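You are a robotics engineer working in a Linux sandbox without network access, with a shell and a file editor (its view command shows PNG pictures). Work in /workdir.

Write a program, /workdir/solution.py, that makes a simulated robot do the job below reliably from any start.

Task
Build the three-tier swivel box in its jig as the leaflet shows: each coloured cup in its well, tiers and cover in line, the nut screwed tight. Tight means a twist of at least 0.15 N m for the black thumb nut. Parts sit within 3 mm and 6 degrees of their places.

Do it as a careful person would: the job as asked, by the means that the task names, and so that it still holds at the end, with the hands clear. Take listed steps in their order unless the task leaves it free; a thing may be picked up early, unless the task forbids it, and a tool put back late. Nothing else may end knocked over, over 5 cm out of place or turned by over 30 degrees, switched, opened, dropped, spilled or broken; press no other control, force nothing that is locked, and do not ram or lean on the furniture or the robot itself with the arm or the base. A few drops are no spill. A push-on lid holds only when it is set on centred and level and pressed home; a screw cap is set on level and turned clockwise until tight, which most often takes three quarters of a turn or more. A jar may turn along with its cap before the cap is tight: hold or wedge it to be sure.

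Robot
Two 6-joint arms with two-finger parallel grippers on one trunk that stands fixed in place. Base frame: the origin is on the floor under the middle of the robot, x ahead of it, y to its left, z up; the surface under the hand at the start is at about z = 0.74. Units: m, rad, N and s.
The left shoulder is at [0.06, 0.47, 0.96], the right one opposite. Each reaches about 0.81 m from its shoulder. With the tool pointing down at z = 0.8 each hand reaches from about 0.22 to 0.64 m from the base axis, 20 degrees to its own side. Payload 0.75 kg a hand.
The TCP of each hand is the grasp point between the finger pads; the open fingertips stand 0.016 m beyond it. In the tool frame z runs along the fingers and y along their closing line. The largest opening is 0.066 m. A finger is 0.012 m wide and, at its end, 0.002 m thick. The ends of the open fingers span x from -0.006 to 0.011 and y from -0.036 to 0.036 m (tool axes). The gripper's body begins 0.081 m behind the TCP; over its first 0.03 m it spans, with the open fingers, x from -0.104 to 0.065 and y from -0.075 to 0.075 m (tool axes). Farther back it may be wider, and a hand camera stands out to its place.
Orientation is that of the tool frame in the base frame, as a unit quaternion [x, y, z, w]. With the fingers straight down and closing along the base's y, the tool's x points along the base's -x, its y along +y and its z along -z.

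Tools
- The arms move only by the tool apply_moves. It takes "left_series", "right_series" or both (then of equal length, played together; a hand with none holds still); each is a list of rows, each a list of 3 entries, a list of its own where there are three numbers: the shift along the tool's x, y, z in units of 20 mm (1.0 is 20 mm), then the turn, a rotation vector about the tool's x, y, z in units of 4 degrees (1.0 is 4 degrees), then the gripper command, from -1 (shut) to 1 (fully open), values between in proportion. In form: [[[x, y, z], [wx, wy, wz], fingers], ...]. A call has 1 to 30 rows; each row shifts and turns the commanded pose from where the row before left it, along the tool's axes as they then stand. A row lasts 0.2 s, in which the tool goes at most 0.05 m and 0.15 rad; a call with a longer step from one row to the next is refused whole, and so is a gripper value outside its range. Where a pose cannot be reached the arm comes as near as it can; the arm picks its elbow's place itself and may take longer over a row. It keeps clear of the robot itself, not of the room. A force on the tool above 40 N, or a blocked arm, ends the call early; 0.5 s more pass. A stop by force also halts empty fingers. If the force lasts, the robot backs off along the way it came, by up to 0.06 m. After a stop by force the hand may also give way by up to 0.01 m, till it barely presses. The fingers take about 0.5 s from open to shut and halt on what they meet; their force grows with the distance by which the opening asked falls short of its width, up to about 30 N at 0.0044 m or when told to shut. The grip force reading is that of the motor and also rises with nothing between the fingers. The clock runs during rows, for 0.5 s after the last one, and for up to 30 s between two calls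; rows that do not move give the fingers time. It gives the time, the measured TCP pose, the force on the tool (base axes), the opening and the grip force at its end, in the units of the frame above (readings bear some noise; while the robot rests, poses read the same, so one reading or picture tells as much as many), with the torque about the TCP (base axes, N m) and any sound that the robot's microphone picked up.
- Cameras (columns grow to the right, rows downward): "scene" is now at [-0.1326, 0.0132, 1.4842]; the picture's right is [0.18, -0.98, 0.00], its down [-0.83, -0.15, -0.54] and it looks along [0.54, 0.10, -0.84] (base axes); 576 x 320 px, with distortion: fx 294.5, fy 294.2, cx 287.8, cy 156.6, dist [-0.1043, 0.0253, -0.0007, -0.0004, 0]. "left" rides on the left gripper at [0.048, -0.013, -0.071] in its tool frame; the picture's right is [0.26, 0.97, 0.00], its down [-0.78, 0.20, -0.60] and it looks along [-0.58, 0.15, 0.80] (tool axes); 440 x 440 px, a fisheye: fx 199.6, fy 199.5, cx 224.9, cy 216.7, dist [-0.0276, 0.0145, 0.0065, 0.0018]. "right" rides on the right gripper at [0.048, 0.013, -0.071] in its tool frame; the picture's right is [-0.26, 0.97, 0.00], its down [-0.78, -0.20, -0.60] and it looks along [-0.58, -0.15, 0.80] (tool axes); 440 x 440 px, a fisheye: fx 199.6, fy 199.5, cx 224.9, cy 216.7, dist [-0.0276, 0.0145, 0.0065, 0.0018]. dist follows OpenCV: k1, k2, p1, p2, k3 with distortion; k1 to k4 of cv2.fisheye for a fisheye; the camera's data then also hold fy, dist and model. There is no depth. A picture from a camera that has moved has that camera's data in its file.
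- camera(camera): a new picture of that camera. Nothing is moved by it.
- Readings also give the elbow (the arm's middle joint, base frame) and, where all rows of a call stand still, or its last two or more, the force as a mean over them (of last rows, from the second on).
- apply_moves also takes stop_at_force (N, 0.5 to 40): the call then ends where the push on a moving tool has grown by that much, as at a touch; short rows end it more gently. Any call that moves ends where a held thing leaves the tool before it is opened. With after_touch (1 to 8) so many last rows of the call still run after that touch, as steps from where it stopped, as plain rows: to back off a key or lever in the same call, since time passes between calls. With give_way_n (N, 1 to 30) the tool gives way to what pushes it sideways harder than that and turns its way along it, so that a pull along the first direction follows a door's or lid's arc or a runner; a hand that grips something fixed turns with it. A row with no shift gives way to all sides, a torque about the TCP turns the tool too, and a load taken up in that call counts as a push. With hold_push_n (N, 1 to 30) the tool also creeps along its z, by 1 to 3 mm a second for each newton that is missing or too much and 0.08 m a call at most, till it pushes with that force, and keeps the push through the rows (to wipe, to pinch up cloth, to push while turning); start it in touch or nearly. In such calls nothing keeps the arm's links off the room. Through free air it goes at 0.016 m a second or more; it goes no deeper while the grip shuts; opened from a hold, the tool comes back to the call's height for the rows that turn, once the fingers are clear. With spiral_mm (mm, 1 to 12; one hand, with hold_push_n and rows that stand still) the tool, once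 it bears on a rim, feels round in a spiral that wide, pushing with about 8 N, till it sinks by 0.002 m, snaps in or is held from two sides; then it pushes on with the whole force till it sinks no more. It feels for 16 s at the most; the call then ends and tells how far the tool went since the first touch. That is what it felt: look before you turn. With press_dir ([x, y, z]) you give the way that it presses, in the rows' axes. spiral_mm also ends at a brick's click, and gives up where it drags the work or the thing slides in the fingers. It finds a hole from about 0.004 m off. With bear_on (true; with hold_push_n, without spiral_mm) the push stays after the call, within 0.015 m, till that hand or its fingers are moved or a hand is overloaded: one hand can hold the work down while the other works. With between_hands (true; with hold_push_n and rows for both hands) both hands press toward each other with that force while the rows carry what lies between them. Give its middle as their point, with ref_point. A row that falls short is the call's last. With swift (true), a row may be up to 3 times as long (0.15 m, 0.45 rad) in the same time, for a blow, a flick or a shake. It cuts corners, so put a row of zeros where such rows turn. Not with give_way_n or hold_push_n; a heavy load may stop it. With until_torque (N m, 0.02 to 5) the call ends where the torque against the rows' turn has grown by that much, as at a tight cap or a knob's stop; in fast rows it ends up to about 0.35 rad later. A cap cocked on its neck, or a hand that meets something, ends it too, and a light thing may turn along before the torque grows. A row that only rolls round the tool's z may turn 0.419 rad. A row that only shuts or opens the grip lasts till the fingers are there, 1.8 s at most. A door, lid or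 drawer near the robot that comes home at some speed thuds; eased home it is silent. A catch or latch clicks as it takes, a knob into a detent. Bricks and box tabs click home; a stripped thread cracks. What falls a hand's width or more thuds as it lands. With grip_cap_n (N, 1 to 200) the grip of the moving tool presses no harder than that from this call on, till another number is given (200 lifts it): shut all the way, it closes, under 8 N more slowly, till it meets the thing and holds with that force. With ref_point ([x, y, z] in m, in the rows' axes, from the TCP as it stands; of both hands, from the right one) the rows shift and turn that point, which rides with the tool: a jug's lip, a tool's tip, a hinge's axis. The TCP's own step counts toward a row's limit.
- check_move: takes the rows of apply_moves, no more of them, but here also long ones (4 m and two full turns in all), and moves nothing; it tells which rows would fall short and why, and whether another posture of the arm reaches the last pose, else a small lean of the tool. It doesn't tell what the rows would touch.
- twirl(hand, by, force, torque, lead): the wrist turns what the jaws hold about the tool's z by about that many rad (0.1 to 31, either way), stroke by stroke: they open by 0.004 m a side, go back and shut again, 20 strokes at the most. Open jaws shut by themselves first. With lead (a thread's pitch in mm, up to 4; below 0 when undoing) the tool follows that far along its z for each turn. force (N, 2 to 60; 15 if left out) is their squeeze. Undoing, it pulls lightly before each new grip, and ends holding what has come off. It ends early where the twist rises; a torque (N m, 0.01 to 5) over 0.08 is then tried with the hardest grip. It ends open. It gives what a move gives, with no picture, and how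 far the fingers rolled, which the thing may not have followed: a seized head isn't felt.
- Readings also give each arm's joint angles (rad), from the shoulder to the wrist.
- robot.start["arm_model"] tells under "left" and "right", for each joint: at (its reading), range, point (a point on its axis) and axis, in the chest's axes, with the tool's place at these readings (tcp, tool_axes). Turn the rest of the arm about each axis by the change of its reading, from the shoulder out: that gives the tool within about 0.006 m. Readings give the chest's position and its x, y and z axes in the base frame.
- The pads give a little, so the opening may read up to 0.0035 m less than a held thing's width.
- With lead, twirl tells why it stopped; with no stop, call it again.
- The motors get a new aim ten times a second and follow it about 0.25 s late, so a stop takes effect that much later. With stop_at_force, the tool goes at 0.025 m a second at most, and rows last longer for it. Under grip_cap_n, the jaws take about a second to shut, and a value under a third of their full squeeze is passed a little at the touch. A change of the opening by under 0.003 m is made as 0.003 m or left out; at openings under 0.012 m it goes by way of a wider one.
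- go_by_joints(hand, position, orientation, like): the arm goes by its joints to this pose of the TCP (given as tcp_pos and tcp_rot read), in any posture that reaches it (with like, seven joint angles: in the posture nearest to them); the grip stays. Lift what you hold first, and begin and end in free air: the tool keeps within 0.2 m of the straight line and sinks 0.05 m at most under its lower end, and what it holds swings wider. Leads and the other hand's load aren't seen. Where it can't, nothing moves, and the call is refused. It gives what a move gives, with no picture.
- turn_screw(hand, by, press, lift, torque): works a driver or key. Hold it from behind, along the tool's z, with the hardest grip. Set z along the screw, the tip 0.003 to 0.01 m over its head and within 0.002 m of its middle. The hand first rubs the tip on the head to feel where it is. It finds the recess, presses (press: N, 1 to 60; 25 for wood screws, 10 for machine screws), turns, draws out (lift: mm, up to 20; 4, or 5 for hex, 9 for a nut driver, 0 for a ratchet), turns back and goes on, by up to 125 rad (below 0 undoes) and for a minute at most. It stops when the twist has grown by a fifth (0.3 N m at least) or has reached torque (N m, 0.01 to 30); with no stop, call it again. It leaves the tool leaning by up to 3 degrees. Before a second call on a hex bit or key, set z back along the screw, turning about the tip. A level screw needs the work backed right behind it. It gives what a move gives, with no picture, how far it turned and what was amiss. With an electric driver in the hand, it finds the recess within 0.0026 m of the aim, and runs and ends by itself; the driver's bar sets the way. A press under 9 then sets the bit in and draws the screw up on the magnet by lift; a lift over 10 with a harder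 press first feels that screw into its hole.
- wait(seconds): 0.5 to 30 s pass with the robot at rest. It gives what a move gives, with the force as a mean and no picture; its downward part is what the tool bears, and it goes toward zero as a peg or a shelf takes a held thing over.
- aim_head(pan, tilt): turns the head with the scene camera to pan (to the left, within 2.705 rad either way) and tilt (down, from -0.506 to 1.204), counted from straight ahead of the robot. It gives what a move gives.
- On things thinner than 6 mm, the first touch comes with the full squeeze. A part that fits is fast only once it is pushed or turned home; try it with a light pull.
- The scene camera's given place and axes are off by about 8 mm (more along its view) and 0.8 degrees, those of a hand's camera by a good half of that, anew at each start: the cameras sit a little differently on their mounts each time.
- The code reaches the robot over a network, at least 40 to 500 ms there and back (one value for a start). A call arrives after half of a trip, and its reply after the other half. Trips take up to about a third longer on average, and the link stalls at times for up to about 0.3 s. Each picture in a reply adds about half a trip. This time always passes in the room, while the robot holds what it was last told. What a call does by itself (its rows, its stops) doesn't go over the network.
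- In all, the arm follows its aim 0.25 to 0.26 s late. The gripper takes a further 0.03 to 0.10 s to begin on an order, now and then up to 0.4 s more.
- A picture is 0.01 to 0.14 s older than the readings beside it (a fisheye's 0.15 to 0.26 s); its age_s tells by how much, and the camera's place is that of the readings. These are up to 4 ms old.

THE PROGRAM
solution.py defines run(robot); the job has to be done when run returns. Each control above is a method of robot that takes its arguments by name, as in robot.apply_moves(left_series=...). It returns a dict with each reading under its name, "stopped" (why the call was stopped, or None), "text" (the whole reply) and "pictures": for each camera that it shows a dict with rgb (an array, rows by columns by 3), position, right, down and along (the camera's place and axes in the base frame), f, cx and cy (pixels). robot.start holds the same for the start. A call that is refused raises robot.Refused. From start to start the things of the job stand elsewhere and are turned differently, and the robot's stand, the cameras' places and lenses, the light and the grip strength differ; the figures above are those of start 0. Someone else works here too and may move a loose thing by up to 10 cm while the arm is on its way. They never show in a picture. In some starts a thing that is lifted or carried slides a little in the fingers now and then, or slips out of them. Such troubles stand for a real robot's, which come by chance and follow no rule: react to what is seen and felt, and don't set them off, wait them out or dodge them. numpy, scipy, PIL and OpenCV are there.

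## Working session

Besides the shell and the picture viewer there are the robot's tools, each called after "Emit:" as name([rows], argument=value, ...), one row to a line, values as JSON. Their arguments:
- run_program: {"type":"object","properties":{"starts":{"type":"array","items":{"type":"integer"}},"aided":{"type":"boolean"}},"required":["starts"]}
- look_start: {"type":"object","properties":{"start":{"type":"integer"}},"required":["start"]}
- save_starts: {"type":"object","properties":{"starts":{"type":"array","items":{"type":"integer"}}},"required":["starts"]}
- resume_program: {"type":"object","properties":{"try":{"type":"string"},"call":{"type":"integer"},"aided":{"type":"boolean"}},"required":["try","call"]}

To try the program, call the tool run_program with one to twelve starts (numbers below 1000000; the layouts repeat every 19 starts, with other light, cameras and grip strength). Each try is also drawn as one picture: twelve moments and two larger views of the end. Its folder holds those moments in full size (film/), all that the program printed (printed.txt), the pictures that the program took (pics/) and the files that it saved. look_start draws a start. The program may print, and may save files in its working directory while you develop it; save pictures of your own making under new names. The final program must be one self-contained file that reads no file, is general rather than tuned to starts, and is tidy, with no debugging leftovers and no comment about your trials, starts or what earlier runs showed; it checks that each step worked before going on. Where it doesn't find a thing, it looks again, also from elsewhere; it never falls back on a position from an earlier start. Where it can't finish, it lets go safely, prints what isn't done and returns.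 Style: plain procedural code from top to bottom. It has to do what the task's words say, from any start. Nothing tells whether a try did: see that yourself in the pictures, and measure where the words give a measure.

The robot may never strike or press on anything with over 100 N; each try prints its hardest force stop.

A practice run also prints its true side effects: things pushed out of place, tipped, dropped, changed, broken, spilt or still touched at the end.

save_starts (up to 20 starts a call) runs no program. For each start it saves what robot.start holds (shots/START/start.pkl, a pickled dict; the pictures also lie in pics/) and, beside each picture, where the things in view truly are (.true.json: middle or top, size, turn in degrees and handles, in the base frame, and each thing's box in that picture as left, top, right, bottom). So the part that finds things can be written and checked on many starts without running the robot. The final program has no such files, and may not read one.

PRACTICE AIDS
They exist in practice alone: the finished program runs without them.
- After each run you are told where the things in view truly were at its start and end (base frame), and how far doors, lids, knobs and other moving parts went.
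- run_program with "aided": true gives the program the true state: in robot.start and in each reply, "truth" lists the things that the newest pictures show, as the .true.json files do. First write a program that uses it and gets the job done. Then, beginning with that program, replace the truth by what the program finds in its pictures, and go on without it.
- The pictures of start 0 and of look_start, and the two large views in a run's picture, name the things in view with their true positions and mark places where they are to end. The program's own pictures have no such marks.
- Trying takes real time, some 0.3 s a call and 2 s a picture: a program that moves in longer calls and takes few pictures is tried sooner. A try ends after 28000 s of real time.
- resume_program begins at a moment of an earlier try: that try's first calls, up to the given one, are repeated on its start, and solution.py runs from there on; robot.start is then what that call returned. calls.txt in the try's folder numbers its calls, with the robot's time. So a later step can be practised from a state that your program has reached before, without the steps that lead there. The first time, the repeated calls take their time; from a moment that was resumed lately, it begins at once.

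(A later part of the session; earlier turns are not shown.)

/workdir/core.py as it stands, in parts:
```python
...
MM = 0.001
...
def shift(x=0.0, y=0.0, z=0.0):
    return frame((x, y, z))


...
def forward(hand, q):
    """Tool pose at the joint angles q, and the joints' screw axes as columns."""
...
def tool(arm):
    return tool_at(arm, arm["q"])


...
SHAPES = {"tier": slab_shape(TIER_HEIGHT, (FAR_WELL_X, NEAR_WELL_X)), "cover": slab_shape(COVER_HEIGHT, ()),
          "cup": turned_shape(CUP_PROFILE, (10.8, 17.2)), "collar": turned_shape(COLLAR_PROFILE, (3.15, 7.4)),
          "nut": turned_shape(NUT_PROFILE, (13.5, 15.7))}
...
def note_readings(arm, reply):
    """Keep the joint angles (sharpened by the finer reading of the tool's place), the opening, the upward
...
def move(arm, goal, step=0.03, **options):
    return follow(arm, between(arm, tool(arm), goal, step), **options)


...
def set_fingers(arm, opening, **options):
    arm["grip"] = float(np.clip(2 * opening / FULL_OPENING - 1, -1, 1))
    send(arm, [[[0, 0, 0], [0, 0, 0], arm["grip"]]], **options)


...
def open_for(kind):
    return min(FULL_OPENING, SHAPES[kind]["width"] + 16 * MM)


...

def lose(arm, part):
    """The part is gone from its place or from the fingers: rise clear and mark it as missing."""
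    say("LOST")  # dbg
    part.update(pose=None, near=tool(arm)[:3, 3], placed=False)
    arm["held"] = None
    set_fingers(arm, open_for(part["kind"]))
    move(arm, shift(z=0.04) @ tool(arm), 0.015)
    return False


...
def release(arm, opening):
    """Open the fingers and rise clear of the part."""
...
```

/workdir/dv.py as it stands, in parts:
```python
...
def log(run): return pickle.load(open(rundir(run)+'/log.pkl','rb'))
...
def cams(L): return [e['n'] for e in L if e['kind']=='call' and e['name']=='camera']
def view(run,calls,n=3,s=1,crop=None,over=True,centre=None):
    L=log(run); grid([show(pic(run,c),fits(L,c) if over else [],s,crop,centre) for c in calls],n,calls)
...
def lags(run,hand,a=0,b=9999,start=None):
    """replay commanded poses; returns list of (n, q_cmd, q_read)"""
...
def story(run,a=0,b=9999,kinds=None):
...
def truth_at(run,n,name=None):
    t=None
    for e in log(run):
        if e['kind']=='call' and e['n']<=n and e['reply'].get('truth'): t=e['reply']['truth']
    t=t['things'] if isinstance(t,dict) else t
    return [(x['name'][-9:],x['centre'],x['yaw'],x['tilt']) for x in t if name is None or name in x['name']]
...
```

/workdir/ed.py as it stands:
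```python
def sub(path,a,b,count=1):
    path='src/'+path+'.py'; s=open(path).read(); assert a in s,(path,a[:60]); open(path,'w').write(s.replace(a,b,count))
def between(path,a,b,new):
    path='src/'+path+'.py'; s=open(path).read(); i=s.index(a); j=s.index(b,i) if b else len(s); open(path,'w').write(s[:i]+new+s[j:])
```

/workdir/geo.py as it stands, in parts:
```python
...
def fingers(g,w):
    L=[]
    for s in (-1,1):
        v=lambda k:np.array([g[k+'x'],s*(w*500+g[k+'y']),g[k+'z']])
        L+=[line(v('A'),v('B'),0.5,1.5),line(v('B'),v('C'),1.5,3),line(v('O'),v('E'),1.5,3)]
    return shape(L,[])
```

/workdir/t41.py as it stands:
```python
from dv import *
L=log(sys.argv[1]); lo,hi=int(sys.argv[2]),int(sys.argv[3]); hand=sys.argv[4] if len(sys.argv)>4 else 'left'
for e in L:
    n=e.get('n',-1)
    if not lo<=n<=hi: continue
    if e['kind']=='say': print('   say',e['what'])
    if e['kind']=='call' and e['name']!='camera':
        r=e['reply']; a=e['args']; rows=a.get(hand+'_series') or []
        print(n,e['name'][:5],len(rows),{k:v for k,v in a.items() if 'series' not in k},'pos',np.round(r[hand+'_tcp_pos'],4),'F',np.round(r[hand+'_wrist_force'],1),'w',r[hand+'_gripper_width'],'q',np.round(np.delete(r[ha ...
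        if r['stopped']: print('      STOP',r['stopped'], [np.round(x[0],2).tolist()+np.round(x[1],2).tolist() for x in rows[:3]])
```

```bash
cd /workdir; python - <<'EOF'
from dv import *
story('045_start2011',0,420)
print(cams(log('045_start2011')))
EOF
```

```text
 missing []
38 red cup l  t0 c0.2: p0.85/1.2,-2.0 p0.81/1.2,0.1 BLOCKED LOST
49 red cup l  t0 c0.2: p0.85/1.5,-1.8 p0.81/1.1,0.6 BEARING20 p0.78/0.1,0.8 G[0.0,-0.3,6.5] L@65[-0.2,0.2,11.6] D[0.3,0.2,6.4] D[1.0,-0.7,6.5] home0.89[-0.8,-0.1,0.8]
70 yellow cup l  t6 c0.2: p0.86/5.3,0.0 p0.84/0.8,0.7 BEARING20 p0.87/0.6,0.5 G[1.6,-1.4,3.8] L@92[-0.3,0.0,18.5] D[2.0,-2.5,7.5] D[2.6,-3.1,7.4] home0.80[1.6,-0.6,1.3]
97 pale tier l  t-18 c2.2: p0.84/4.5,1.2 p0.80/0.3,0.5 BEARING19 p0.82/0.1,-0.4 G[1.7,0.9,3.4] L@120[-0.7,0.9,4.5] dip0.3/[1.3,-1.0,-0.3] L@126[-0.4,-0.3,6.1] dip0.5/[0.5,-2.2,-0.3] L@134[-0.4,0.2,3.1] dip0.7/[-2.2,-0.4,-0.7] L@145[0.3,-0.2,4.6] dip5.9/[-1.3,-0.4,-5.9] D[-1.2,0.2,57.7] D[-1.1,-0.3,46.4] D[-1.0,-0.2,35.5] D[-0.7,-0.1,24.3] D[0.5,-1.1,14.0] D[-0.9,-0.1,3.1] D[-1.0,-0.4,1.6] D[-0.7,-0.2,0.5] seat0.77[-0.9,1.0,0.1],2.8
160 green cup l  t0 c0.1: p0.78/1.7,-1.3 p0.80/1.5,-1.0 BEARING23 p0.79/0.2,0.5 G[-0.4,-1.1,6.3] p0.78/0.6,-0.2 L@176[-0.0,-0.3,12.4] D[1.2,-0.6,4.9] D[1.7,-0.8,4.9] home0.90[0.3,-1.3,0.3]
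181 orange cup l  t6 c0.1: p0.86/2.5,-0.4 p0.74/0.4,-0.1 BEARING20 p0.77/0.3,0.7 G[0.4,-2.5,3.7] p0.78/1.5,0.6 L@200[0.5,0.3,11.2] D[2.8,-1.6,5.7] D[3.6,-2.2,5.4] home0.89[1.6,-0.6,0.9]
205 dark tier l STAGE t0 c2.3: p0.75/1.0,1.0 p0.75/0.4,0.4 p0.72/0.3,0.4 G[1.1,1.4,2.6]
222 dark tier l  t-18 c2.1: p0.82/4.0,-0.9 p0.79/0.4,0.3 p0.79/0.3,0.1 G[-1.7,0.3,2.7] L@241[-0.3,-0.1,1.4] dip6.5/[-1.3,1.1,-6.5] D[0.2,-1.2,33.2] D[0.2,-1.2,20.6] D[0.1,-1.4,8.2] D[0.8,-1.7,0.2] seat0.75[-0.1,1.2,-0.5],3.6
250 blue cup l  t0 c0.1: p0.83/4.7,-1.2 p0.82/0.6,-0.4 BEARING24 p0.79/0.5,0.3 G[0.0,-2.5,4.4] p0.74/1.1,-0.5 L@267[0.6,-0.2,11.8] D[1.9,-1.3,7.4] D[2.6,-2.2,7.6] home0.86[0.9,-0.8,1.0]
272 purple cup l  t6 c0.4: p0.80/4.9,-0.9 p0.80/0.5,0.5 BEARING17 p0.78/0.4,0.1 G[-2.8,0.7,4.1] p0.67/1.2,0.0 L@290[0.0,0.0,6.7] D[1.2,-1.0,6.6] D[1.4,-1.1,6.2] COCKED0.45[-4.9,-1.6,6.4] COCKED0.43[2.2,-4.9,7.4] COCKED0.49[-1.0,-4.6,7.0] COCKED0.42[-4.8,0.2,6.2] COCKED0.44[-4.2,-2.7,6.1] LOST
[5, 7, 9, 11, 13, 15, 17, 19, 21, 24, 26, 28, 30, 32, 34, 36, 38, 41, 43, 49, 52, 54, 57, 60, 62, 64, 70, 73, 75, 79, 82, 84, 86, 97, 100, 102, 107, 110, 112, 114, 122, 124, 126, 128, 130, 132, 136, 138, 140, 147, 155, 157, 160, 163, 165, 168, 171, 173, 175, 181, 184, 186, 191, 194, 196, 198, 205, 208, 210, 214, 217, 219, 225, 227, 229, 232, 234, 236, 243, 250, 253, 255, 259, 262, 264, 266, 272, 275, 277, 280, 283, 285, 287, 295, 297, 299, 301, 303, 309, 311, 313, 315, 317, 319, 321, 324, 326, 328, 330, 333, 335, 337, 339, 342, 344, 346, 348, 351, 353, 355, 357, 360, 362, 364, 366]
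```

View /workdir/runs/045_start2011/film.png

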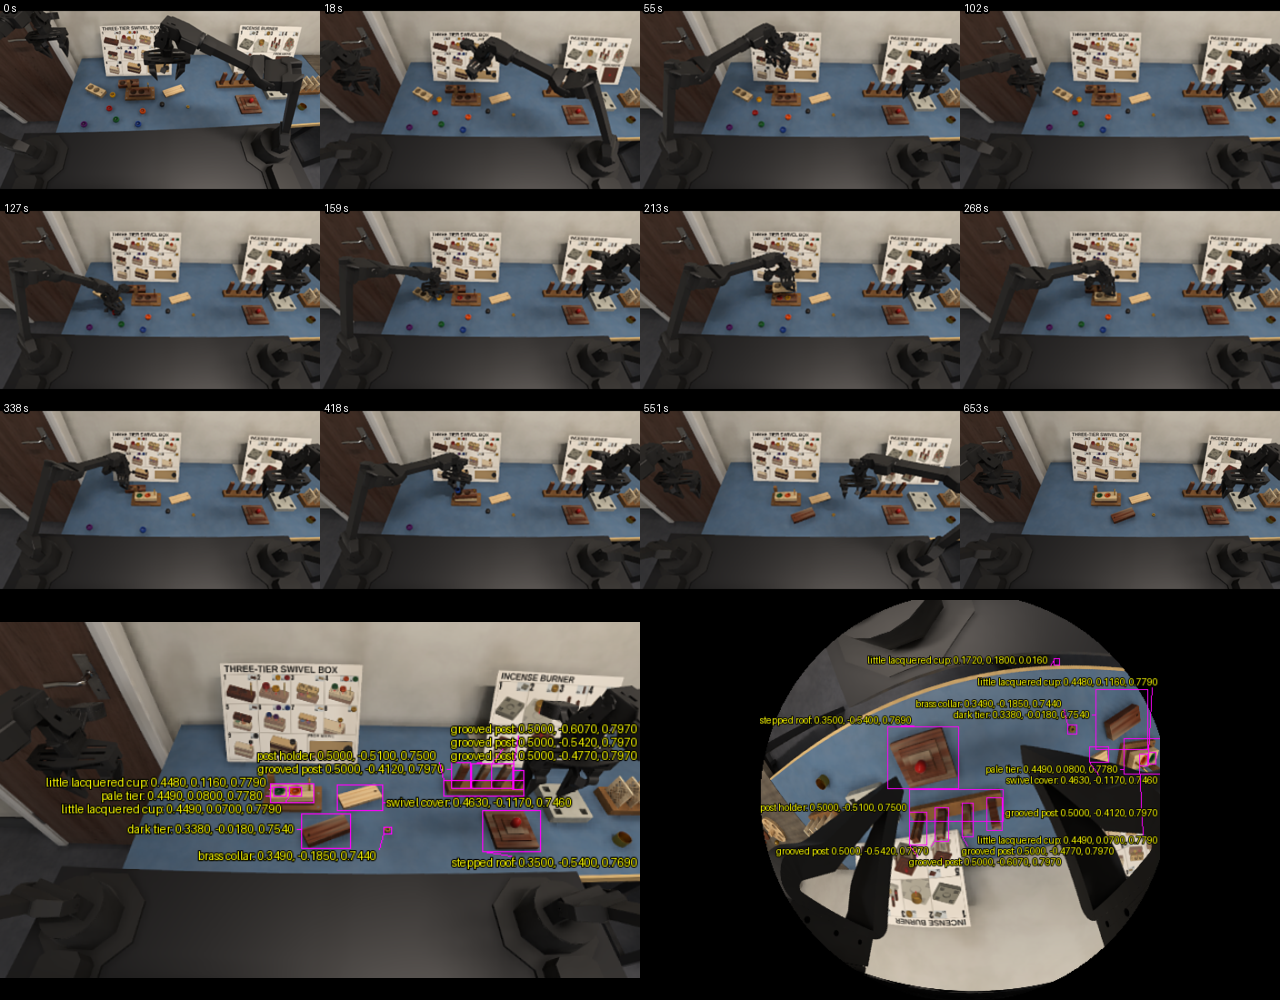

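```bash
cd /workdir; python t41.py 045_start2011 282 310 | cut -c1-250; python - <<'EOF'
from dv import *
view('045_start2011',[285,287,295,297,303,309],3,1,None,False)
for n in (287,295,297,303,309,311): print(n,[t for t in truth_at('045_start2011',n) if 'tier' in t[0] or 'cup' in t[0]])
EOF
```

```text
282 apply 5 {} pos [0.2575 0.3683 0.7796] F [ -3.2   0.2 -10.4] w 0.0315 q [ 0.4   0.16  2.53  0.16  0.55 -2.21]
284 apply 23 {} pos [0.4505 0.0739 0.845 ] F [-3.9  4.5  4.2] w 0.0315 q [ 0.8   0.78  1.08 -0.03  1.21 -0.08]
286 apply 4 {} pos [0.4526 0.0718 0.8368] F [ 5.  -5.8  5.3] w 0.0315 q [ 0.8   0.79  1.09 -0.03  1.16 -0.06]
288 apply 2 {} pos [0.4545 0.071  0.832 ] F [ 4.1 -5.4  6.3] w 0.0315 q [ 0.8   0.8   1.1  -0.03  1.14 -0.06]
289 apply 2 {} pos [0.4524 0.0724 0.8287] F [-2.4  4.   1.5] w 0.0315 q [ 0.8   0.8   1.11 -0.03  1.14 -0.07]
290 apply 2 {} pos [0.4534 0.0709 0.8286] F [ 7.1 -4.8  5.4] w 0.0315 q [ 0.8   0.8   1.11 -0.03  1.13 -0.06]
291 apply 4 {} pos [0.4545 0.07   0.8285] F [-1.8  3.1 10.2] w 0.0313 q [ 0.8   0.8   1.11 -0.03  1.12 -0.07]
292 apply 5 {} pos [0.4547 0.0699 0.8281] F [ 3.5 -0.9 16.1] w 0.0313 q [ 0.8   0.8   1.11 -0.03  1.12 -0.07]
293 apply 1 {} pos [0.4544 0.0695 0.828 ] F [ 3.4 -2.9 14.4] w 0.0325 q [ 0.8   0.8   1.12 -0.03  1.11 -0.07]
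294 apply 7 {} pos [0.4523 0.071  0.8654] F [-3.1  2.3 -9.7] w 0.0325 q [ 0.8   0.75  1.07 -0.03  1.21 -0.07]
   say COCKED0.45[-4.9,-1.6,6.4]
296 apply 4 {} pos [0.4518 0.0712 0.8816] F [-2.3  3.6 -9.5] w 0.0324 q [ 0.8   0.73  1.05 -0.03  1.25 -0.07]
   say COCKED0.43[2.2,-4.9,7.4]
298 apply 4 {} pos [0.4513 0.0718 0.8963] F [-2.9  3.1 -9.3] w 0.0324 q [ 0.8   0.72  1.03 -0.03  1.29 -0.07]
   say COCKED0.49[-1.0,-4.6,7.0]
300 apply 4 {} pos [0.4511 0.0718 0.9121] F [ -2.6   3.7 -10. ] w 0.0324 q [ 0.8   0.7   1.   -0.03  1.34 -0.07]
   say COCKED0.42[-4.8,0.2,6.2]
302 apply 4 {} pos [0.4504 0.0726 0.9269] F [ -1.7   3.2 -10.6] w 0.0324 q [ 0.8   0.69  0.97 -0.03  1.38 -0.07]
   say COCKED0.44[-4.2,-2.7,6.1]
304 apply 4 {} pos [0.4501 0.0729 0.9432] F [-3.5  3.3 -9.6] w 0.0324 q [ 0.8   0.69  0.93 -0.03  1.42 -0.07]
   say LOST
305 apply 1 {} pos [0.4504 0.0725 0.9468] F [ 1.  -1.6 -6.6] w 0.0324 q [ 0.8   0.68  0.92 -0.03  1.43 -0.07]
306 apply 3 {} pos [0.4501 0.0727 0.9847] F [-19.9  21.6 -10.9] w 0.0324 q [ 0.8   0.69  0.78 -0.03  1.56 -0.06]
307 apply 1 {} pos [0.4495 0.073  0.9869] F [-7.2  6.3 -3.2] w 0.0324 q [ 0.8   0.69  0.77 -0.03  1.57 -0.06]
308 apply 8 {} pos [0.4589 0.0866 0.9045] F [ 5.1 -6.1  5.2] w 0.0324 q [ 0.78  0.73  0.97 -0.04  1.38 -0.  ]
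310 apply 14 {} pos [0.4535 0.0917 0.9058] F [ 4.8 -5.1  7. ] w 0.066 q [ 0.78  0.78  0.88 -0.03  1.51  1.21]
287 [('pale tier', [0.45, 0.08, 0.778], -88.0, 0), ('dark tier', [0.448, 0.08, 0.801], -86.0, 0), ('uered cup', [0.45, 0.117, 0.756], -147.0, 0), ('uered cup', [0.451, 0.071, 0.756], 55.0, 0), ('uered cup', [0.449, 0.116, 0.779], 172.0, 0), ('uered cup', [0.45, 0.07, 0.779], -94.0, 0), ('uered cup', [0.446, 0.116, 0.802], 127.0, 0), ('uered cup', [0.447, 0.071, 0.828], -116.0, 1), ('ttom tier', [0.451, 0.08, 0.793], -90.0, 0)]
295 [('pale tier', [0.448, 0.081, 0.779], -89.0, 0), ('dark tier', [0.445, 0.081, 0.84], -86.0, 1), ('uered cup', [0.45, 0.117, 0.757], -147.0, 0), ('uered cup', [0.45, 0.071, 0.757], 54.0, 0), ('uered cup', [0.448, 0.117, 0.78], 171.0, 0), ('uered cup', [0.448, 0.071, 0.78], -94.0, 0), ('uered cup', [0.443, 0.117, 0.841], 127.0, 1), ('uered cup', [0.447, 0.07, 0.857], -116.0, 2), ('ttom tier', [0.45, 0.081, 0.793], -90.0, 0)]
297 [('pale tier', [0.448, 0.081, 0.778], -89.0, 0), ('dark tier', [0.444, 0.081, 0.856], -86.0, 1), ('uered cup', [0.45, 0.117, 0.756], -147.0, 0), ('uered cup', [0.45, 0.071, 0.756], 54.0, 0), ('uered cup', [0.448, 0.117, 0.779], 171.0, 0), ('uered cup', [0.448, 0.071, 0.779], -94.0, 0), ('uered cup', [0.442, 0.117, 0.857], 127.0, 1), ('uered cup', [0.446, 0.07, 0.873], -116.0, 2), ('ttom tier', [0.45, 0.081, 0.793], -90.0, 0)]
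303 [('pale tier', [0.448, 0.081, 0.778], -89.0, 0), ('dark tier', [0.443, 0.082, 0.901], -86.0, 1), ('uered cup', [0.45, 0.117, 0.756], -147.0, 0), ('uered cup', [0.45, 0.071, 0.756], 54.0, 0), ('uered cup', [0.448, 0.117, 0.779], 171.0, 0), ('uered cup', [0.448, 0.071, 0.779], -94.0, 0), ('uered cup', [0.441, 0.118, 0.902], 127.0, 1), ('uered cup', [0.444, 0.072, 0.919], -117.0, 2), ('ttom tier', [0.45, 0.081, 0.793], -90.0, 0)]
309 [('pale tier', [0.448, 0.081, 0.778], -89.0, 0), ('dark tier', [0.449, 0.097, 0.879], -81.0, 3), ('uered cup', [0.45, 0.117, 0.756], -147.0, 0), ('uered cup', [0.45, 0.071, 0.756], 54.0, 0), ('uered cup', [0.448, 0.117, 0.779], 171.0, 0), ('uered cup', [0.448, 0.071, 0.779], -94.0, 0), ('uered cup', [0.444, 0.132, 0.881], 132.0, 3), ('uered cup', [0.452, 0.086, 0.896], -111.0, 1), ('ttom tier', [0.45, 0.081, 0.793], -90.0, 0)]
311 [('pale tier', [0.449, 0.08, 0.778], -88.0, 0), ('dark tier', [0.338, -0.018, 0.754], 112.0, 177), ('uered cup', [0.45, 0.117, 0.756], -146.0, 0), ('uered cup', [0.451, 0.071, 0.756], 55.0, 0), ('uered cup', [0.448, 0.116, 0.779], 172.0, 0), ('uered cup', [0.449, 0.07, 0.779], -94.0, 0), ('uered cup', [-0.087, -1.2, 0.017], -48.0, 90), ('uered cup', [0.172, 0.18, 0.016], -21.0, 68), ('ttom tier', [0.45, 0.08, 0.793], -90.0, 0)]
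```

View /workdir/v/a.png

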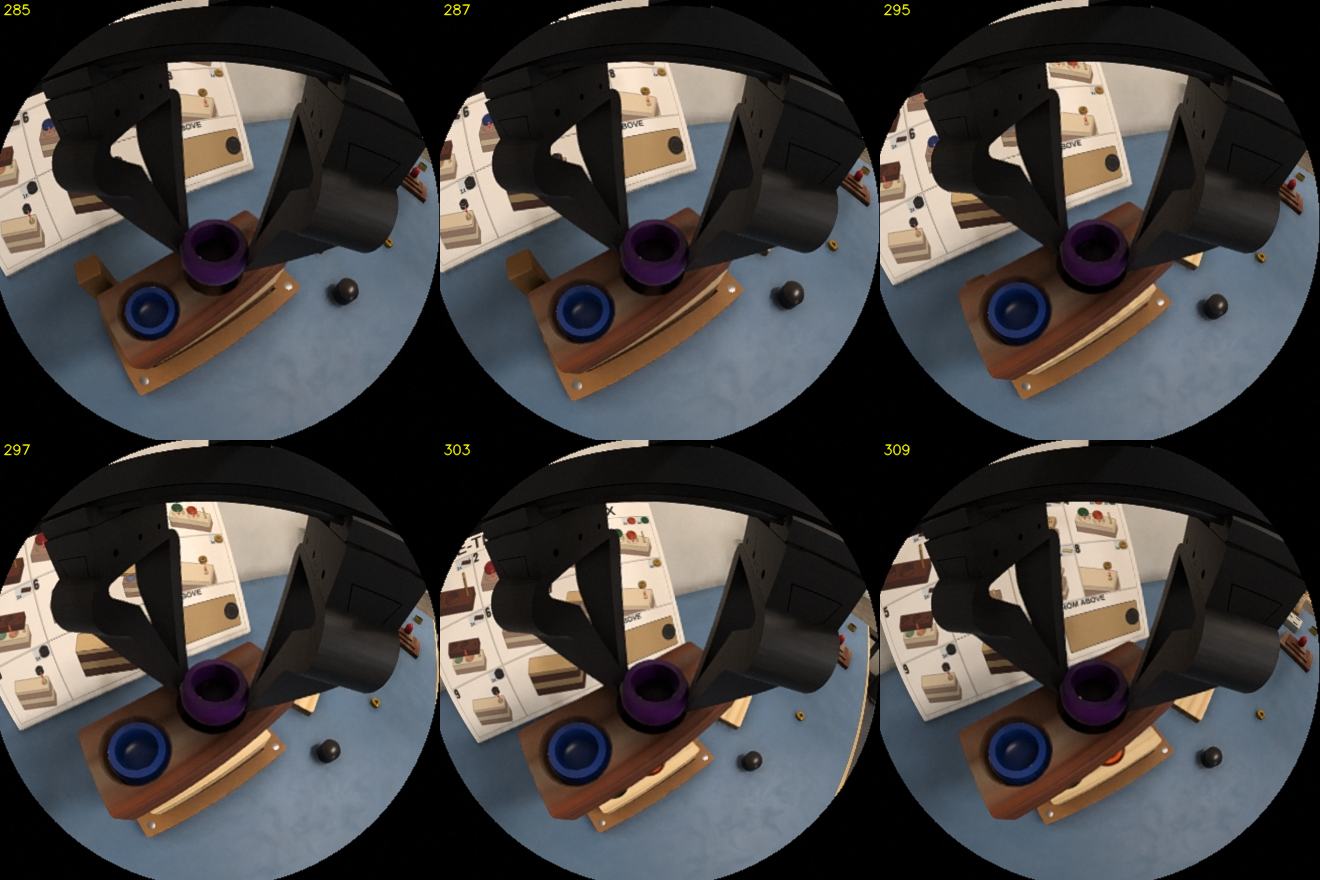

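```bash
cd /workdir; cat > t47.py <<'EOF'
from dv import *
import collections
v=[]
for d in sorted(sum((glob.glob('runs/%s*'%a) for a in sys.argv[1:]),[])):
    r=d[5:]
    if not os.path.exists(d+'/log.pkl'): continue
    name=None; w={}
    for e in log(r):
        if e['kind']=='leg': name=e['name']
        if e['kind']=='call' and e['name']=='apply_moves':
            k=[k for k in e['args'] if k.endswith('_series')][0]; h=k[:-7]; rows=e['args'][k]; now=e['reply'][h+'_gripper_width']
            want=(rows[-1][2]+1)/2*0.066
            if len(rows)==1 and not np.any(rows[0][0]) and h in w and want>w[h]+0.001: v.append((round((want-now)*1000,1),r,e['n'],name,round(w[h]*1000,1),round(want*1000,1)))
            w[h]=now
v.sort(key=lambda x:-x[0]); print(len(v), np.percentile([x[0] for x in v],[0,50,90,99,99.9]))
for x in v[:30]: print(x)
EOF
python t47.py 01 02 03 04; grep -n "set_fingers" src/*.py; grep -n "^CUP_\|^WELL\|FINGERTIP =\|WELL_RADIUS" src/*.py; sed -n '/^def open_for/,/^$/p' src/p7_plan.py
```

```text
2987 [-0.8     0.1     0.4     0.6     1.6994]
(33.6, '045_start2011', 307, 'purple cup', 32.4, 66.0)
(16.8, '045_start2011', 305, 'purple cup', 32.4, 49.2)
(8.7, '045_start2011', 293, 'purple cup', 31.3, 41.2)
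(1.6, '043_start2011', 234, 'dark tier', 49.7, 66.0)
(1.6, '044_start2011', 192, 'dark tier', 49.7, 66.0)
(1.6, '045_start2011', 68, 'red cup', 31.3, 41.2)
(1.5, '028_start282', 370, 'nut', 41.5, 43.0)
(1.5, '035_start1006', 312, 'nut', 41.5, 43.0)
(1.5, '036_start1023', 314, 'nut', 41.5, 43.0)
(1.4, '028_start284', 313, 'nut', 41.6, 43.0)
(1.3, '043_start2011', 193, 'green cup', 31.5, 41.2)
(1.3, '043_start2011', 400, 'nut', 41.7, 43.0)
(1.1, '044_start2011', 338, 'nut', 41.9, 43.0)
(1.0, '036_start1015', 227, 'dark tier', 49.6, 66.0)
(0.9, '022_start264', 336, 'collar', 16.8, 33.1)
(0.9, '044_start2011', 67, 'red cup', 31.5, 41.2)
(0.8, '022_start252', 330, 'collar', 16.8, 33.1)
(0.8, '028_start284', 309, 'collar', 16.8, 33.1)
(0.8, '045_start2011', 203, 'orange cup', 31.5, 41.2)
(0.7, '016_start197', 409, None, 0.0, 40.0)
(0.7, '027_start271', 344, 'collar', 16.6, 33.1)
(0.7, '028_start284', 85, 'pale tier', 58.4, 66.0)
(0.7, '036_start1021', 299, 'collar', 16.7, 33.1)
(0.7, '045_start2011', 221, 'dark tier', 49.7, 66.0)
(0.6, '013_start194', 141, 'green cup', 31.2, 40.2)
(0.6, '022_start257', 285, 'collar', 16.7, 33.1)
(0.6, '022_start259', 95, 'orange cup', 32.2, 48.6)
(0.6, '027_start278', 367, 'collar', 16.7, 33.1)
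(0.6, '028_start275', 61, 'yellow cup', 41.8, 49.2)
(0.6, '028_start280', 342, 'collar', 16.6, 33.1)
src/p4_move.py:151:def set_fingers(arm, opening, **options):
src/p8_look.py:114:        set_fingers(arm, FULL_OPENING)
src/p9a_hand.py:21:    set_fingers(arm, open_for(part["kind"]))
src/p9a_hand.py:38:    set_fingers(arm, 0)
src/p9a_hand.py:47:    set_fingers(arm, leg["opening"])
src/p9a_hand.py:87:    set_fingers(arm, opening)
src/p9a_hand.py:112:    set_fingers(arm, FULL_OPENING)
src/p9b_box.py:71:    set_fingers(arm, 0)
src/p9b_box.py:78:    set_fingers(arm, open_for("cup"))
src/p9b_box.py:230:    set_fingers(arm, 0)
src/p9c_nut.py:73:            set_fingers(arm, 0)
src/p9c_nut.py:88:    set_fingers(arm, open_for("nut"))
src/p9c_nut.py:97:        set_fingers(arm, open_for("nut"))
src/p9d_task.py:112:            set_fingers(arm, FULL_OPENING)
src/p2_shapes.py:13:CUP_PROFILE = [(11.5, 0), (14.9, 3), (16, 6), (16.6, 10), (16.1, 13.5), (14.6, 17.2)]
src/p2_shapes.py:97:CUP_MOUTH = {"edges": np.vstack([ring(0, 0, 17.2, radius) for radius in (10.8, 14.4)]), "rounds": [], "solids": []}
src/p6_find.py:7:CUP_HUES = {"red": 209, "orange": 186, "yellow": 160, "green": 75, "blue": -9, "purple": 277}
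src/p7_plan.py:6:FINGERTIP = np.array([(-2, 0, 16), (7.9, 0, 16)]) * MM
src/p9b_box.py:4:WELL_DEPTH = 19.0
src/p9b_box.py:5:CUP_LEAD = 5.0
def open_for(kind):
    return min(FULL_OPENING, SHAPES[kind]["width"] + 16 * MM)
```

```bash
cd /workdir; python - <<'EOF'
from ed import *
sub('p9a_hand','''def lose(arm, part):''','''def open_up(arm, opening):
    """Open the fingers. Tips that wedge in a well would take its tier along, so they are eased and drawn out."""
    for _ in range(4):
        set_fingers(arm, opening)
        if arm["opening"] > opening - 4 * MM:
            return
        say("WEDGED")  # dbg
        set_fingers(arm, 0)
        move(arm, shift(z=0.003) @ tool(arm), rest=1, free=False)
    raise RuntimeError("the fingers do not open")


def lose(arm, part):''')
sub('p9a_hand','''    set_fingers(arm, open_for(part["kind"]))
    move(arm, shift(z=0.04) @ tool(arm), 0.015)''','''    open_up(arm, open_for(part["kind"]))
    move(arm, shift(z=0.04) @ tool(arm), 0.015)''')
sub('p9a_hand','''    set_fingers(arm, opening)
    move(arm, shift(z=0.04) @ tool(arm), 0.012, rest=2)''','''    open_up(arm, opening)
    move(arm, shift(z=0.04) @ tool(arm), 0.012, rest=2)''')
EOF
./mk.sh; cat mk.sh; cat resume.py; python - <<'EOF'
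from dv import *
L=log('045_start2011')
# commanded pose of the left hand after call 292
Z=lags('045_start2011','left',292,292); print(Z)
src=open('core.py').read()
src+='''

say=lambda w: print(w)
note=lambda *a,**k: None
def run(robot):
    arm={"robot":robot,"hand":"left","grip":-1.0,"way":np.zeros(6),"held":None,"parked":False,"errors":np.zeros(15)}
    note_readings(arm,robot.start)
    arm["command"]=forward("left",np.array(%r))[0]
    arm["held"]={"in hand":np.eye(4),"kind":"cup"}
    z=tool(arm)[2,3]
    release(arm,SHAPES["cup"]["width"]+8*MM)
    print("opening",arm["opening"],"rose",tool(arm)[2,3]-z)
    t=robot.camera(camera="left")["truth"]
    t=t["things"] if isinstance(t,dict) else t
    print([(x["name"][-9:],x["centre"],x["tilt"]) for x in t if "tier" in x["name"] or "cup" in x["name"]])
'''%Z[0][1].tolist()
open('solution.py','w').write(src)
EOF
```

```text
#!/bin/bash
cd /workdir; cat src/p[1-9]*.py > core.py; cat core.py $@ harness.py > solution.py; python -c "import ast;ast.parse(open('solution.py').read())"
import sys,zlib,base64
from dv import *
run,tag=sys.argv[1:3]; k=int(sys.argv[3]) if len(sys.argv)>3 else -1
e=[e for e in log(run) if e['kind']=='snap' and e['tag']==tag][k]
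open('state.py','w').write(f'''

RESUME_AT = {e['n']}
def restore(robot):
    import zlib, base64, pickle
    job = pickle.loads(zlib.decompress(base64.b64decode({base64.b64encode(zlib.compress(e['data']))!r})))
    job["robot"] = robot
    for arm in job["arms"].values():
        arm["robot"] = robot
        if arm["held"]:
            name = min((n for n, p in job["parts"].items() if p["kind"] == arm["held"]["kind"] and "in hand" in p), key=lambda n: np.abs(job["parts"][n]["in hand"] - arm["held"]["in hand"]).sum())
            arm["held"] = job["parts"][name]
    return job
''')
print('resume at',e['n'])
[(292, array([ 0.8079,  0.8073,  1.1491, -0.022 ,  1.1004, -0.0671]), array([ 0.8023,  0.7974,  1.1143, -0.0312,  1.1156, -0.072 ]), 5)]
```

Emit:
resume_program(try="045_start2011", call=292, aided=true)

```text
start 2011: the program ran to its end; ended at 470 s after 6 calls; force stops 0; side effects: none; picture: runs/046_start2011/film.png
truly, at the start (base frame, m): pale tier middle [0.482, 0.345, 0.751], turned -120.0 degrees; dark tier middle [0.527, 0.151, 0.751], turned -88.0 degrees; swivel cover middle [0.463, -0.117, 0.746], turned -69.0 degrees; little lacquered cup middle [0.354, 0.247, 0.748], turned 155.0 degrees; little lacquered cup middle [0.447, 0.24, 0.748], turned 127.0 degrees; little lacquered cup middle [0.284, 0.202, 0.748], turned 110.0 degrees; little lacquered cup middle [0.329, 0.063, 0.748], turned -83.0 degrees; little lacquered cup middle [0.253, 0.085, 0.748], turned 105.0 degrees; little lacquered cup middle [0.261, 0.368, 0.748], turned 154.0 degrees; brass collar middle [0.349, -0.185, 0.744], turned 122.0 degrees; black thumb nut middle [0.368, -0.044, 0.752], turned -110.0 degrees; bottom tier middle [0.45, 0.08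, 0.793], turned -90.0 degrees
truly, at the end (base frame, m): pale tier middle [0.448, 0.08, 0.778], turned -88.0 degrees; dark tier middle [0.44, 0.079, 0.827], turned -77.0 degrees; swivel cover middle [0.463, -0.117, 0.746], turned -69.0 degrees; little lacquered cup middle [0.446, 0.116, 0.779], turned 172.0 degrees; little lacquered cup middle [0.448, 0.07, 0.779], turned -94.0 degrees; little lacquered cup middle [0.433, 0.114, 0.812], turned 136.0 degrees; little lacquered cup middle [0.443, 0.072, 0.831], turned -102.0 degrees; brass collar middle [0.349, -0.185, 0.744], turned 122.0 degrees; black thumb nut middle [0.368, -0.044, 0.752], turned -110.0 degrees; bottom tier middle [0.45, 0.08, 0.793], turned -90.0 degrees; leaflet middle [0.696, 0.091, 0.873], turned -91.0 degrees; stepped roof middle [0.35, -0.54, 0.769], turned -90.0 degrees; grooved post middle [0.5, -0.412, 0.797], turned -90.0 degrees; grooved post middle [0.5, -0.477, 0.797], turned 0.0 degrees; grooved post middle [0.5, -0.542, 0.797], turned -90.0 degrees; grooved post middle [0.5, -0.607, 0.797], turned -180.0 degrees
WEDGED
opening 0.0413 rose 0.05268224508695618
[('pale tier', [0.448, 0.08, 0.778], 0), ('dark tier', [0.44, 0.079, 0.827], 26), ('uered cup', [0.45, 0.118, 0.756], 0), ('uered cup', [0.45, 0.071, 0.756], 0), ('uered cup', [0.446, 0.116, 0.779], 0), ('uered cup', [0.448, 0.07, 0.779], 0), ('uered cup', [0.433, 0.114, 0.812], 26), ('uered cup', [0.443, 0.072, 0.831], 26), ('ttom tier', [0.45, 0.08, 0.793], 0)]
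```

```bash
cd /workdir; cat > wedge_test.py <<'EOF'
import sys
src=open('core.py').read()
src+='''

say=lambda w: print(w)
note=lambda *a,**k: None
def run(robot):
    arm={"robot":robot,"hand":"left","grip":-1.0,"way":np.zeros(6),"held":None,"parked":False,"errors":np.zeros(15)}
    note_readings(arm,robot.start)
    arm["command"]=forward("left",np.array([0.8079,0.8073,1.1491,-0.022,1.1004,-0.0671]))[0]
    arm["held"]={"in hand":np.eye(4),"kind":"cup"}
    z=tool(arm)[2,3]
    def show(tag):
        t=robot.camera(camera="left")["truth"]
        t=t["things"] if isinstance(t,dict) else t
        cups=sorted([x for x in t if "cup" in x["name"] and x["centre"][2]>0.79],key=lambda x:x["centre"][1])
        print(tag,"w",arm["opening"],"rose %.1f"%((tool(arm)[2,3]-z)*1000),"F",arm["borne"],[(x["name"][-9:],x["centre"],x["tilt"]) for x in t if "dark" in x["name"]],[(x["centre"],x["tilt"]) for x in cups[:1]])
    show("start")
'''+''.join('    '+l+'\n' for l in sys.argv[1].split(';'))
open('solution.py','w').write(src)
EOF
python wedge_test.py 'set_fingers(arm,0.0412);show("open");set_fingers(arm,0);show("shut");move(arm,shift(z=0.003)@tool(arm),rest=1,free=False);show("up3");move(arm,shift(z=0.003)@tool(arm),rest=1,free=False);show("up3");set_fingers(arm,0.0412);show("open")'; grep -n "WELL\|well" src/p2_shapes.py
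```

```text
7:POST_X, FAR_WELL_X, NEAR_WELL_X = 49.9, -36.9, 9.0
60:    edges += [ring(x, 0, BOTTOM_TIER[5], 17.55) for x in (FAR_WELL_X, NEAR_WELL_X)]
66:def slab_shape(height, wells):
70:    edges = rim(box, height, 4) + [ring(POST_X, 0, height, 3.2)] + [ring(x, 0, height, 17.55) for x in wells]
94:SHAPES = {"tier": slab_shape(TIER_HEIGHT, (FAR_WELL_X, NEAR_WELL_X)), "cover": slab_shape(COVER_HEIGHT, ()),
```

Emit:
resume_program(try="045_start2011", call=292, aided=true)

```text
start 2011: the program ran to its end; ended at 470 s after 11 calls; force stops 0; side effects: none; picture: runs/047_start2011/film.png
truly, at the start (base frame, m): pale tier middle [0.482, 0.345, 0.751], turned -120.0 degrees; dark tier middle [0.527, 0.151, 0.751], turned -88.0 degrees; swivel cover middle [0.463, -0.117, 0.746], turned -69.0 degrees; little lacquered cup middle [0.354, 0.247, 0.748], turned 155.0 degrees; little lacquered cup middle [0.447, 0.24, 0.748], turned 127.0 degrees; little lacquered cup middle [0.284, 0.202, 0.748], turned 110.0 degrees; little lacquered cup middle [0.329, 0.063, 0.748], turned -83.0 degrees; little lacquered cup middle [0.253, 0.085, 0.748], turned 105.0 degrees; little lacquered cup middle [0.261, 0.368, 0.748], turned 154.0 degrees; brass collar middle [0.349, -0.185, 0.744], turned 122.0 degrees; black thumb nut middle [0.368, -0.044, 0.752], turned -110.0 degrees; bottom tier middle [0.45, 0.08, 0.793], turned -90.0 degrees
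truly, at the end (base frame, m): pale tier middle [0.451, 0.078, 0.783], turned -88.0 degrees; dark tier middle [0.441, 0.074, 0.819], turned -73.0 degrees; swivel cover middle [0.463, -0.117, 0.746], turned -69.0 degrees; little lacquered cup middle [0.429, 0.109, 0.82], turned 139.0 degrees; little lacquered cup middle [0.444, 0.067, 0.819], turned -100.0 degrees; brass collar middle [0.349, -0.185, 0.744], turned 122.0 degrees; black thumb nut middle [0.368, -0.044, 0.752], turned -110.0 degrees; bottom tier middle [0.453, 0.078, 0.798], turned -90.0 degrees; leaflet middle [0.696, 0.091, 0.873], turned -91.0 degrees; stepped roof middle [0.35, -0.54, 0.769], turned -90.0 degrees; grooved post middle [0.5, -0.412, 0.797], turned -90.0 degrees; grooved post middle [0.5, -0.477, 0.797], turned 0.0 degrees; grooved post middle [0.5, -0.542, 0.797], turned -90.0 degrees; grooved post middle [0.5, -0.607, 0.797], turned -180.0 degrees; post holder middle [0.5, -0.51, 0.75], turned -90.0 degrees
start w 0.0313 rose 0.0 F 13.9 [('dark tier', [0.448, 0.079, 0.801], 0)] [([0.449, 0.069, 0.82], 2)]
open w 0.0324 rose -0.2 F 13.7 [('dark tier', [0.448, 0.079, 0.801], 0)] [([0.449, 0.069, 0.819], 2)]
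shut w 0.0315 rose -0.2 F 11.2 [('dark tier', [0.448, 0.079, 0.801], 0)] [([0.448, 0.068, 0.819], 2)]
up3 w 0.0315 rose 6.3 F -10.4 [('dark tier', [0.449, 0.079, 0.807], 4)] [([0.45, 0.068, 0.826], 2)]
up3 w 0.0315 rose 11.7 F -11.9 [('dark tier', [0.45, 0.078, 0.813], 3)] [([0.451, 0.067, 0.832], 2)]
open w 0.0413 rose 14.9 F -9.7 [('dark tier', [0.443, 0.075, 0.818], 6)] [([0.446, 0.067, 0.819], 6)]
```

```bash
cd /workdir; python wedge_test.py 'set_fingers(arm,0.0412);show("open");T=tool(arm);tip=shift(x=0.003,z=0.016);move(arm,T@tip@turn(1,6*DEG)@inv(tip),rest=1,free=False);show("rock+");move(arm,T@tip@turn(1,-6*DEG)@inv(tip),rest=1,free=False);show("rock-");move(arm,T,rest=1,free=False);show("back");set_fingers(arm,0.0412);show("open")'
```

```text
(no output)
```

Emit:
resume_program(try="045_start2011", call=292, aided=true)

```text
start 2011: the program ran to its end; ended at 471 s after 11 calls; force stops 0; side effects: sb dark is still touched; picture: runs/048_start2011/film.png
truly, at the start (base frame, m): pale tier middle [0.482, 0.345, 0.751], turned -120.0 degrees; dark tier middle [0.527, 0.151, 0.751], turned -88.0 degrees; swivel cover middle [0.463, -0.117, 0.746], turned -69.0 degrees; little lacquered cup middle [0.354, 0.247, 0.748], turned 155.0 degrees; little lacquered cup middle [0.447, 0.24, 0.748], turned 127.0 degrees; little lacquered cup middle [0.284, 0.202, 0.748], turned 110.0 degrees; little lacquered cup middle [0.329, 0.063, 0.748], turned -83.0 degrees; little lacquered cup middle [0.253, 0.085, 0.748], turned 105.0 degrees; little lacquered cup middle [0.261, 0.368, 0.748], turned 154.0 degrees; brass collar middle [0.349, -0.185, 0.744], turned 122.0 degrees; black thumb nut middle [0.368, -0.044, 0.752], turned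 -110.0 degrees; bottom tier middle [0.45, 0.08, 0.793], turned -90.0 degrees
truly, at the end (base frame, m): pale tier middle [0.45, 0.079, 0.781], turned -88.0 degrees; dark tier middle [0.445, 0.078, 0.809], turned -81.0 degrees; swivel cover middle [0.463, -0.117, 0.746], turned -69.0 degrees; little lacquered cup middle [0.439, 0.114, 0.812], turned 133.0 degrees; little lacquered cup middle [0.446, 0.069, 0.81], turned -121.0 degrees; brass collar middle [0.349, -0.185, 0.744], turned 122.0 degrees; black thumb nut middle [0.368, -0.044, 0.752], turned -110.0 degrees; bottom tier middle [0.452, 0.079, 0.795], turned -90.0 degrees; leaflet middle [0.696, 0.091, 0.873], turned -91.0 degrees; stepped roof middle [0.35, -0.54, 0.769], turned -90.0 degrees; grooved post middle [0.5, -0.412, 0.797], turned -90.0 degrees; grooved post middle [0.5, -0.477, 0.797], turned 0.0 degrees; grooved post middle [0.5, -0.542, 0.797], turned -90.0 degrees; grooved post middle [0.5, -0.607, 0.797], turned -180.0 degrees; post holder middle [0.5, -0.51, 0.75], turned -90.0 degrees
start w 0.0313 rose 0.0 F 13.9 [('dark tier', [0.448, 0.079, 0.801], 0)] [([0.449, 0.069, 0.82], 2)]
open w 0.0324 rose -0.2 F 13.7 [('dark tier', [0.448, 0.079, 0.801], 0)] [([0.449, 0.069, 0.819], 2)]
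rock+ w 0.0324 rose 4.3 F 0.1 [('dark tier', [0.45, 0.078, 0.807], 5)] [([0.452, 0.066, 0.823], 4)]
rock- w 0.0411 rose 2.2 F -3.7 [('dark tier', [0.45, 0.079, 0.804], 1)] [([0.451, 0.07, 0.805], 1)]
back w 0.0411 rose 7.6 F 1.9 [('dark tier', [0.445, 0.078, 0.81], 6)] [([0.446, 0.069, 0.811], 6)]
open w 0.0411 rose 7.4 F 1.8 [('dark tier', [0.445, 0.078, 0.81], 6)] [([0.446, 0.069, 0.811], 6)]
```

```bash
cd /workdir; cat > t48.py <<'EOF'
from dv import *
rows=[]
for d in sorted(sum((glob.glob('runs/%s*'%a) for a in sys.argv[1:]),[])):
    r=d[5:]
    if not os.path.exists(d+'/log.pkl'): continue
    name=None; cur=None; f=None
    for e in log(r):
        if e['kind']=='leg': name=e['name']; cur=None
        if e['kind']=='call' and e['name']=='apply_moves':
            h=[k for k in e['args'] if k.endswith('_series')][0][:-7]; f=e['reply'][h+'_wrist_force'][2]
        if name and 'cup' in name:
            if e['kind']=='lined': cur=[r,e['n'],[],'']; rows.append(cur)
            if e['kind']=='down' and cur and not cur[3]: cur[2].append((round(e['miss'][2]*1000,1),f))
            if e['kind']=='say' and cur and not cur[3]: cur[3]=e['what'][:4]
print(len(rows))
one=np.array([x[2][0] for x in rows if x[2]]); print('first push miss',np.percentile(one[:,0],[1,10,50,90,99]),'F',np.percentile(one[:,1],[1,10,50,90,99,100]))
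two=[x for x in rows if len(x[2])>1]; print(len(two))
for x in two: print(x)
EOF
python t48.py 028 033 035 036 037 040 | cut -c1-150 | head -70
```

```text
296
first push miss [-1.805 -1.3   -0.1    1.9    3.72 ] F [ 2.355  4.1    5.55   7.9   10.44  12.3  ]
26
['028_start276', 236, [(np.float64(2.8), 3.8), (np.float64(0.2), 3.6)], 'home']
['028_start281', 259, [(np.float64(3.5), 1.5), (np.float64(-0.8), 7.9)], 'home']
['028_start283', 61, [(np.float64(5.0), 4.3), (np.float64(-0.4), 4.5)], 'home']
['028_start284', 173, [(np.float64(2.6), 6.5), (np.float64(1.0), 5.5)], 'home']
['033_start1001', 54, [(np.float64(3.1), 8.5), (np.float64(0.2), 10.1)], 'home']
['033_start1003', 240, [(np.float64(2.4), 4.9), (np.float64(1.4), 6.0)], 'home']
['035_start1003', 82, [(np.float64(3.2), 7.1), (np.float64(1.8), 8.2)], 'home']
['035_start1014', 291, [(np.float64(2.6), 5.5), (np.float64(-0.7), 1.5)], 'home']
['036_start1015', 204, [(np.float64(4.1), 6.4), (np.float64(4.0), 8.2)], 'home']
['036_start1017', 58, [(np.float64(2.8), 4.6), (np.float64(-0.1), 4.4)], 'home']
['036_start1017', 81, [(np.float64(2.0), 5.4), (np.float64(-1.0), 5.1)], 'home']
['036_start1019', 356, [(np.float64(3.7), 4.7), (np.float64(1.4), 4.9)], 'home']
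['036_start1023', 159, [(np.float64(2.2), 4.7), (np.float64(-1.0), 5.3)], 'home']
['037_start1026', 243, [(np.float64(2.5), 4.5), (np.float64(-0.9), 6.7)], 'home']
['037_start1028', 58, [(np.float64(4.5), 4.3), (np.float64(2.3), 6.4)], 'home']
['037_start1028', 229, [(np.float64(3.4), 5.5), (np.float64(1.3), 7.4)], 'home']
['037_start1029', 152, [(np.float64(2.9), 4.5), (np.float64(-0.3), 5.4)], 'home']
['037_start1031', 215, [(np.float64(3.6), 4.7), (np.float64(1.4), 6.5)], 'home']
['037_start1032', 257, [(np.float64(2.6), 4.1), (np.float64(-0.1), 4.1)], 'home']
['037_start1034', 181, [(np.float64(3.5), 5.7), (np.float64(-0.3), 6.3)], 'home']
['040_start1036', 217, [(np.float64(3.7), 6.5), (np.float64(2.1), 7.6)], 'home']
['040_start1037', 244, [(np.float64(2.1), 6.7), (np.float64(2.0), 9.2)], 'COCK']
['040_start1037', 285, [(np.float64(3.6), 5.1), (np.float64(-1.6), 5.9)], 'home']
['040_start1038', 165, [(np.float64(3.6), 4.7), (np.float64(1.5), 5.0)], 'home']
['040_start1040', 158, [(np.float64(2.6), 10.4), (np.float64(-1.2), 9.0)], 'home']
['040_start1041', 86, [(np.float64(2.8), 5.6), (np.float64(1.4), 6.6)], 'home']
```

```bash
cd /workdir; python - <<'EOF'
from dv import *
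import re
q=lags('045_start2011','left',291,291)[0][1]
s=open('wedge_test.py').read()
open('wedge_test2.py','w').write(s.replace('[0.8079,0.8073,1.1491,-0.022,1.1004,-0.0671]',str(np.round(q,4).tolist())))
EOF
python wedge_test2.py 'release(arm,0.0412);show("released")'
```

```text
(no output)
```

Emit:
resume_program(try="045_start2011", call=291, aided=true)

```text
start 2011: the program ran to its end; ended at 461 s after 4 calls; force stops 0; side effects: none; picture: runs/049_start2011/film.png
truly, at the start (base frame, m): pale tier middle [0.482, 0.345, 0.751], turned -120.0 degrees; dark tier middle [0.527, 0.151, 0.751], turned -88.0 degrees; swivel cover middle [0.463, -0.117, 0.746], turned -69.0 degrees; little lacquered cup middle [0.354, 0.247, 0.748], turned 155.0 degrees; little lacquered cup middle [0.447, 0.24, 0.748], turned 127.0 degrees; little lacquered cup middle [0.284, 0.202, 0.748], turned 110.0 degrees; little lacquered cup middle [0.329, 0.063, 0.748], turned -83.0 degrees; little lacquered cup middle [0.253, 0.085, 0.748], turned 105.0 degrees; little lacquered cup middle [0.261, 0.368, 0.748], turned 154.0 degrees; brass collar middle [0.349, -0.185, 0.744], turned 122.0 degrees; black thumb nut middle [0.368, -0.044, 0.752], turned -110.0 degrees; bottom tier middle [0.45, 0.08, 0.793], turned -90.0 degrees
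truly, at the end (base frame, m): pale tier middle [0.449, 0.08, 0.778], turned -88.0 degrees; dark tier middle [0.447, 0.079, 0.801], turned -86.0 degrees; swivel cover middle [0.463, -0.117, 0.746], turned -69.0 degrees; little lacquered cup middle [0.445, 0.115, 0.802], turned 127.0 degrees; little lacquered cup middle [0.448, 0.07, 0.802], turned -119.0 degrees; brass collar middle [0.349, -0.185, 0.744], turned 122.0 degrees; black thumb nut middle [0.368, -0.044, 0.752], turned -110.0 degrees; bottom tier middle [0.45, 0.08, 0.793], turned -90.0 degrees; leaflet middle [0.696, 0.091, 0.873], turned -91.0 degrees; stepped roof middle [0.35, -0.54, 0.769], turned -90.0 degrees; grooved post middle [0.5, -0.412, 0.797], turned -90.0 degrees; grooved post middle [0.5, -0.477, 0.797], turned 0.0 degrees; grooved post middle [0.5, -0.542, 0.797], turned -90.0 degrees; grooved post middle [0.5, -0.607, 0.797], turned -180.0 degrees; post holder middle [0.5, -0.51, 0.75], turned -90.0 degrees
start w 0.0313 rose 0.0 F 8.8 [('dark tier', [0.447, 0.08, 0.801], 0)] [([0.449, 0.069, 0.82], 2)]
released w 0.0413 rose 47.0 F -8.5 [('dark tier', [0.447, 0.079, 0.801], 0)] [([0.448, 0.07, 0.802], 0)]
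```

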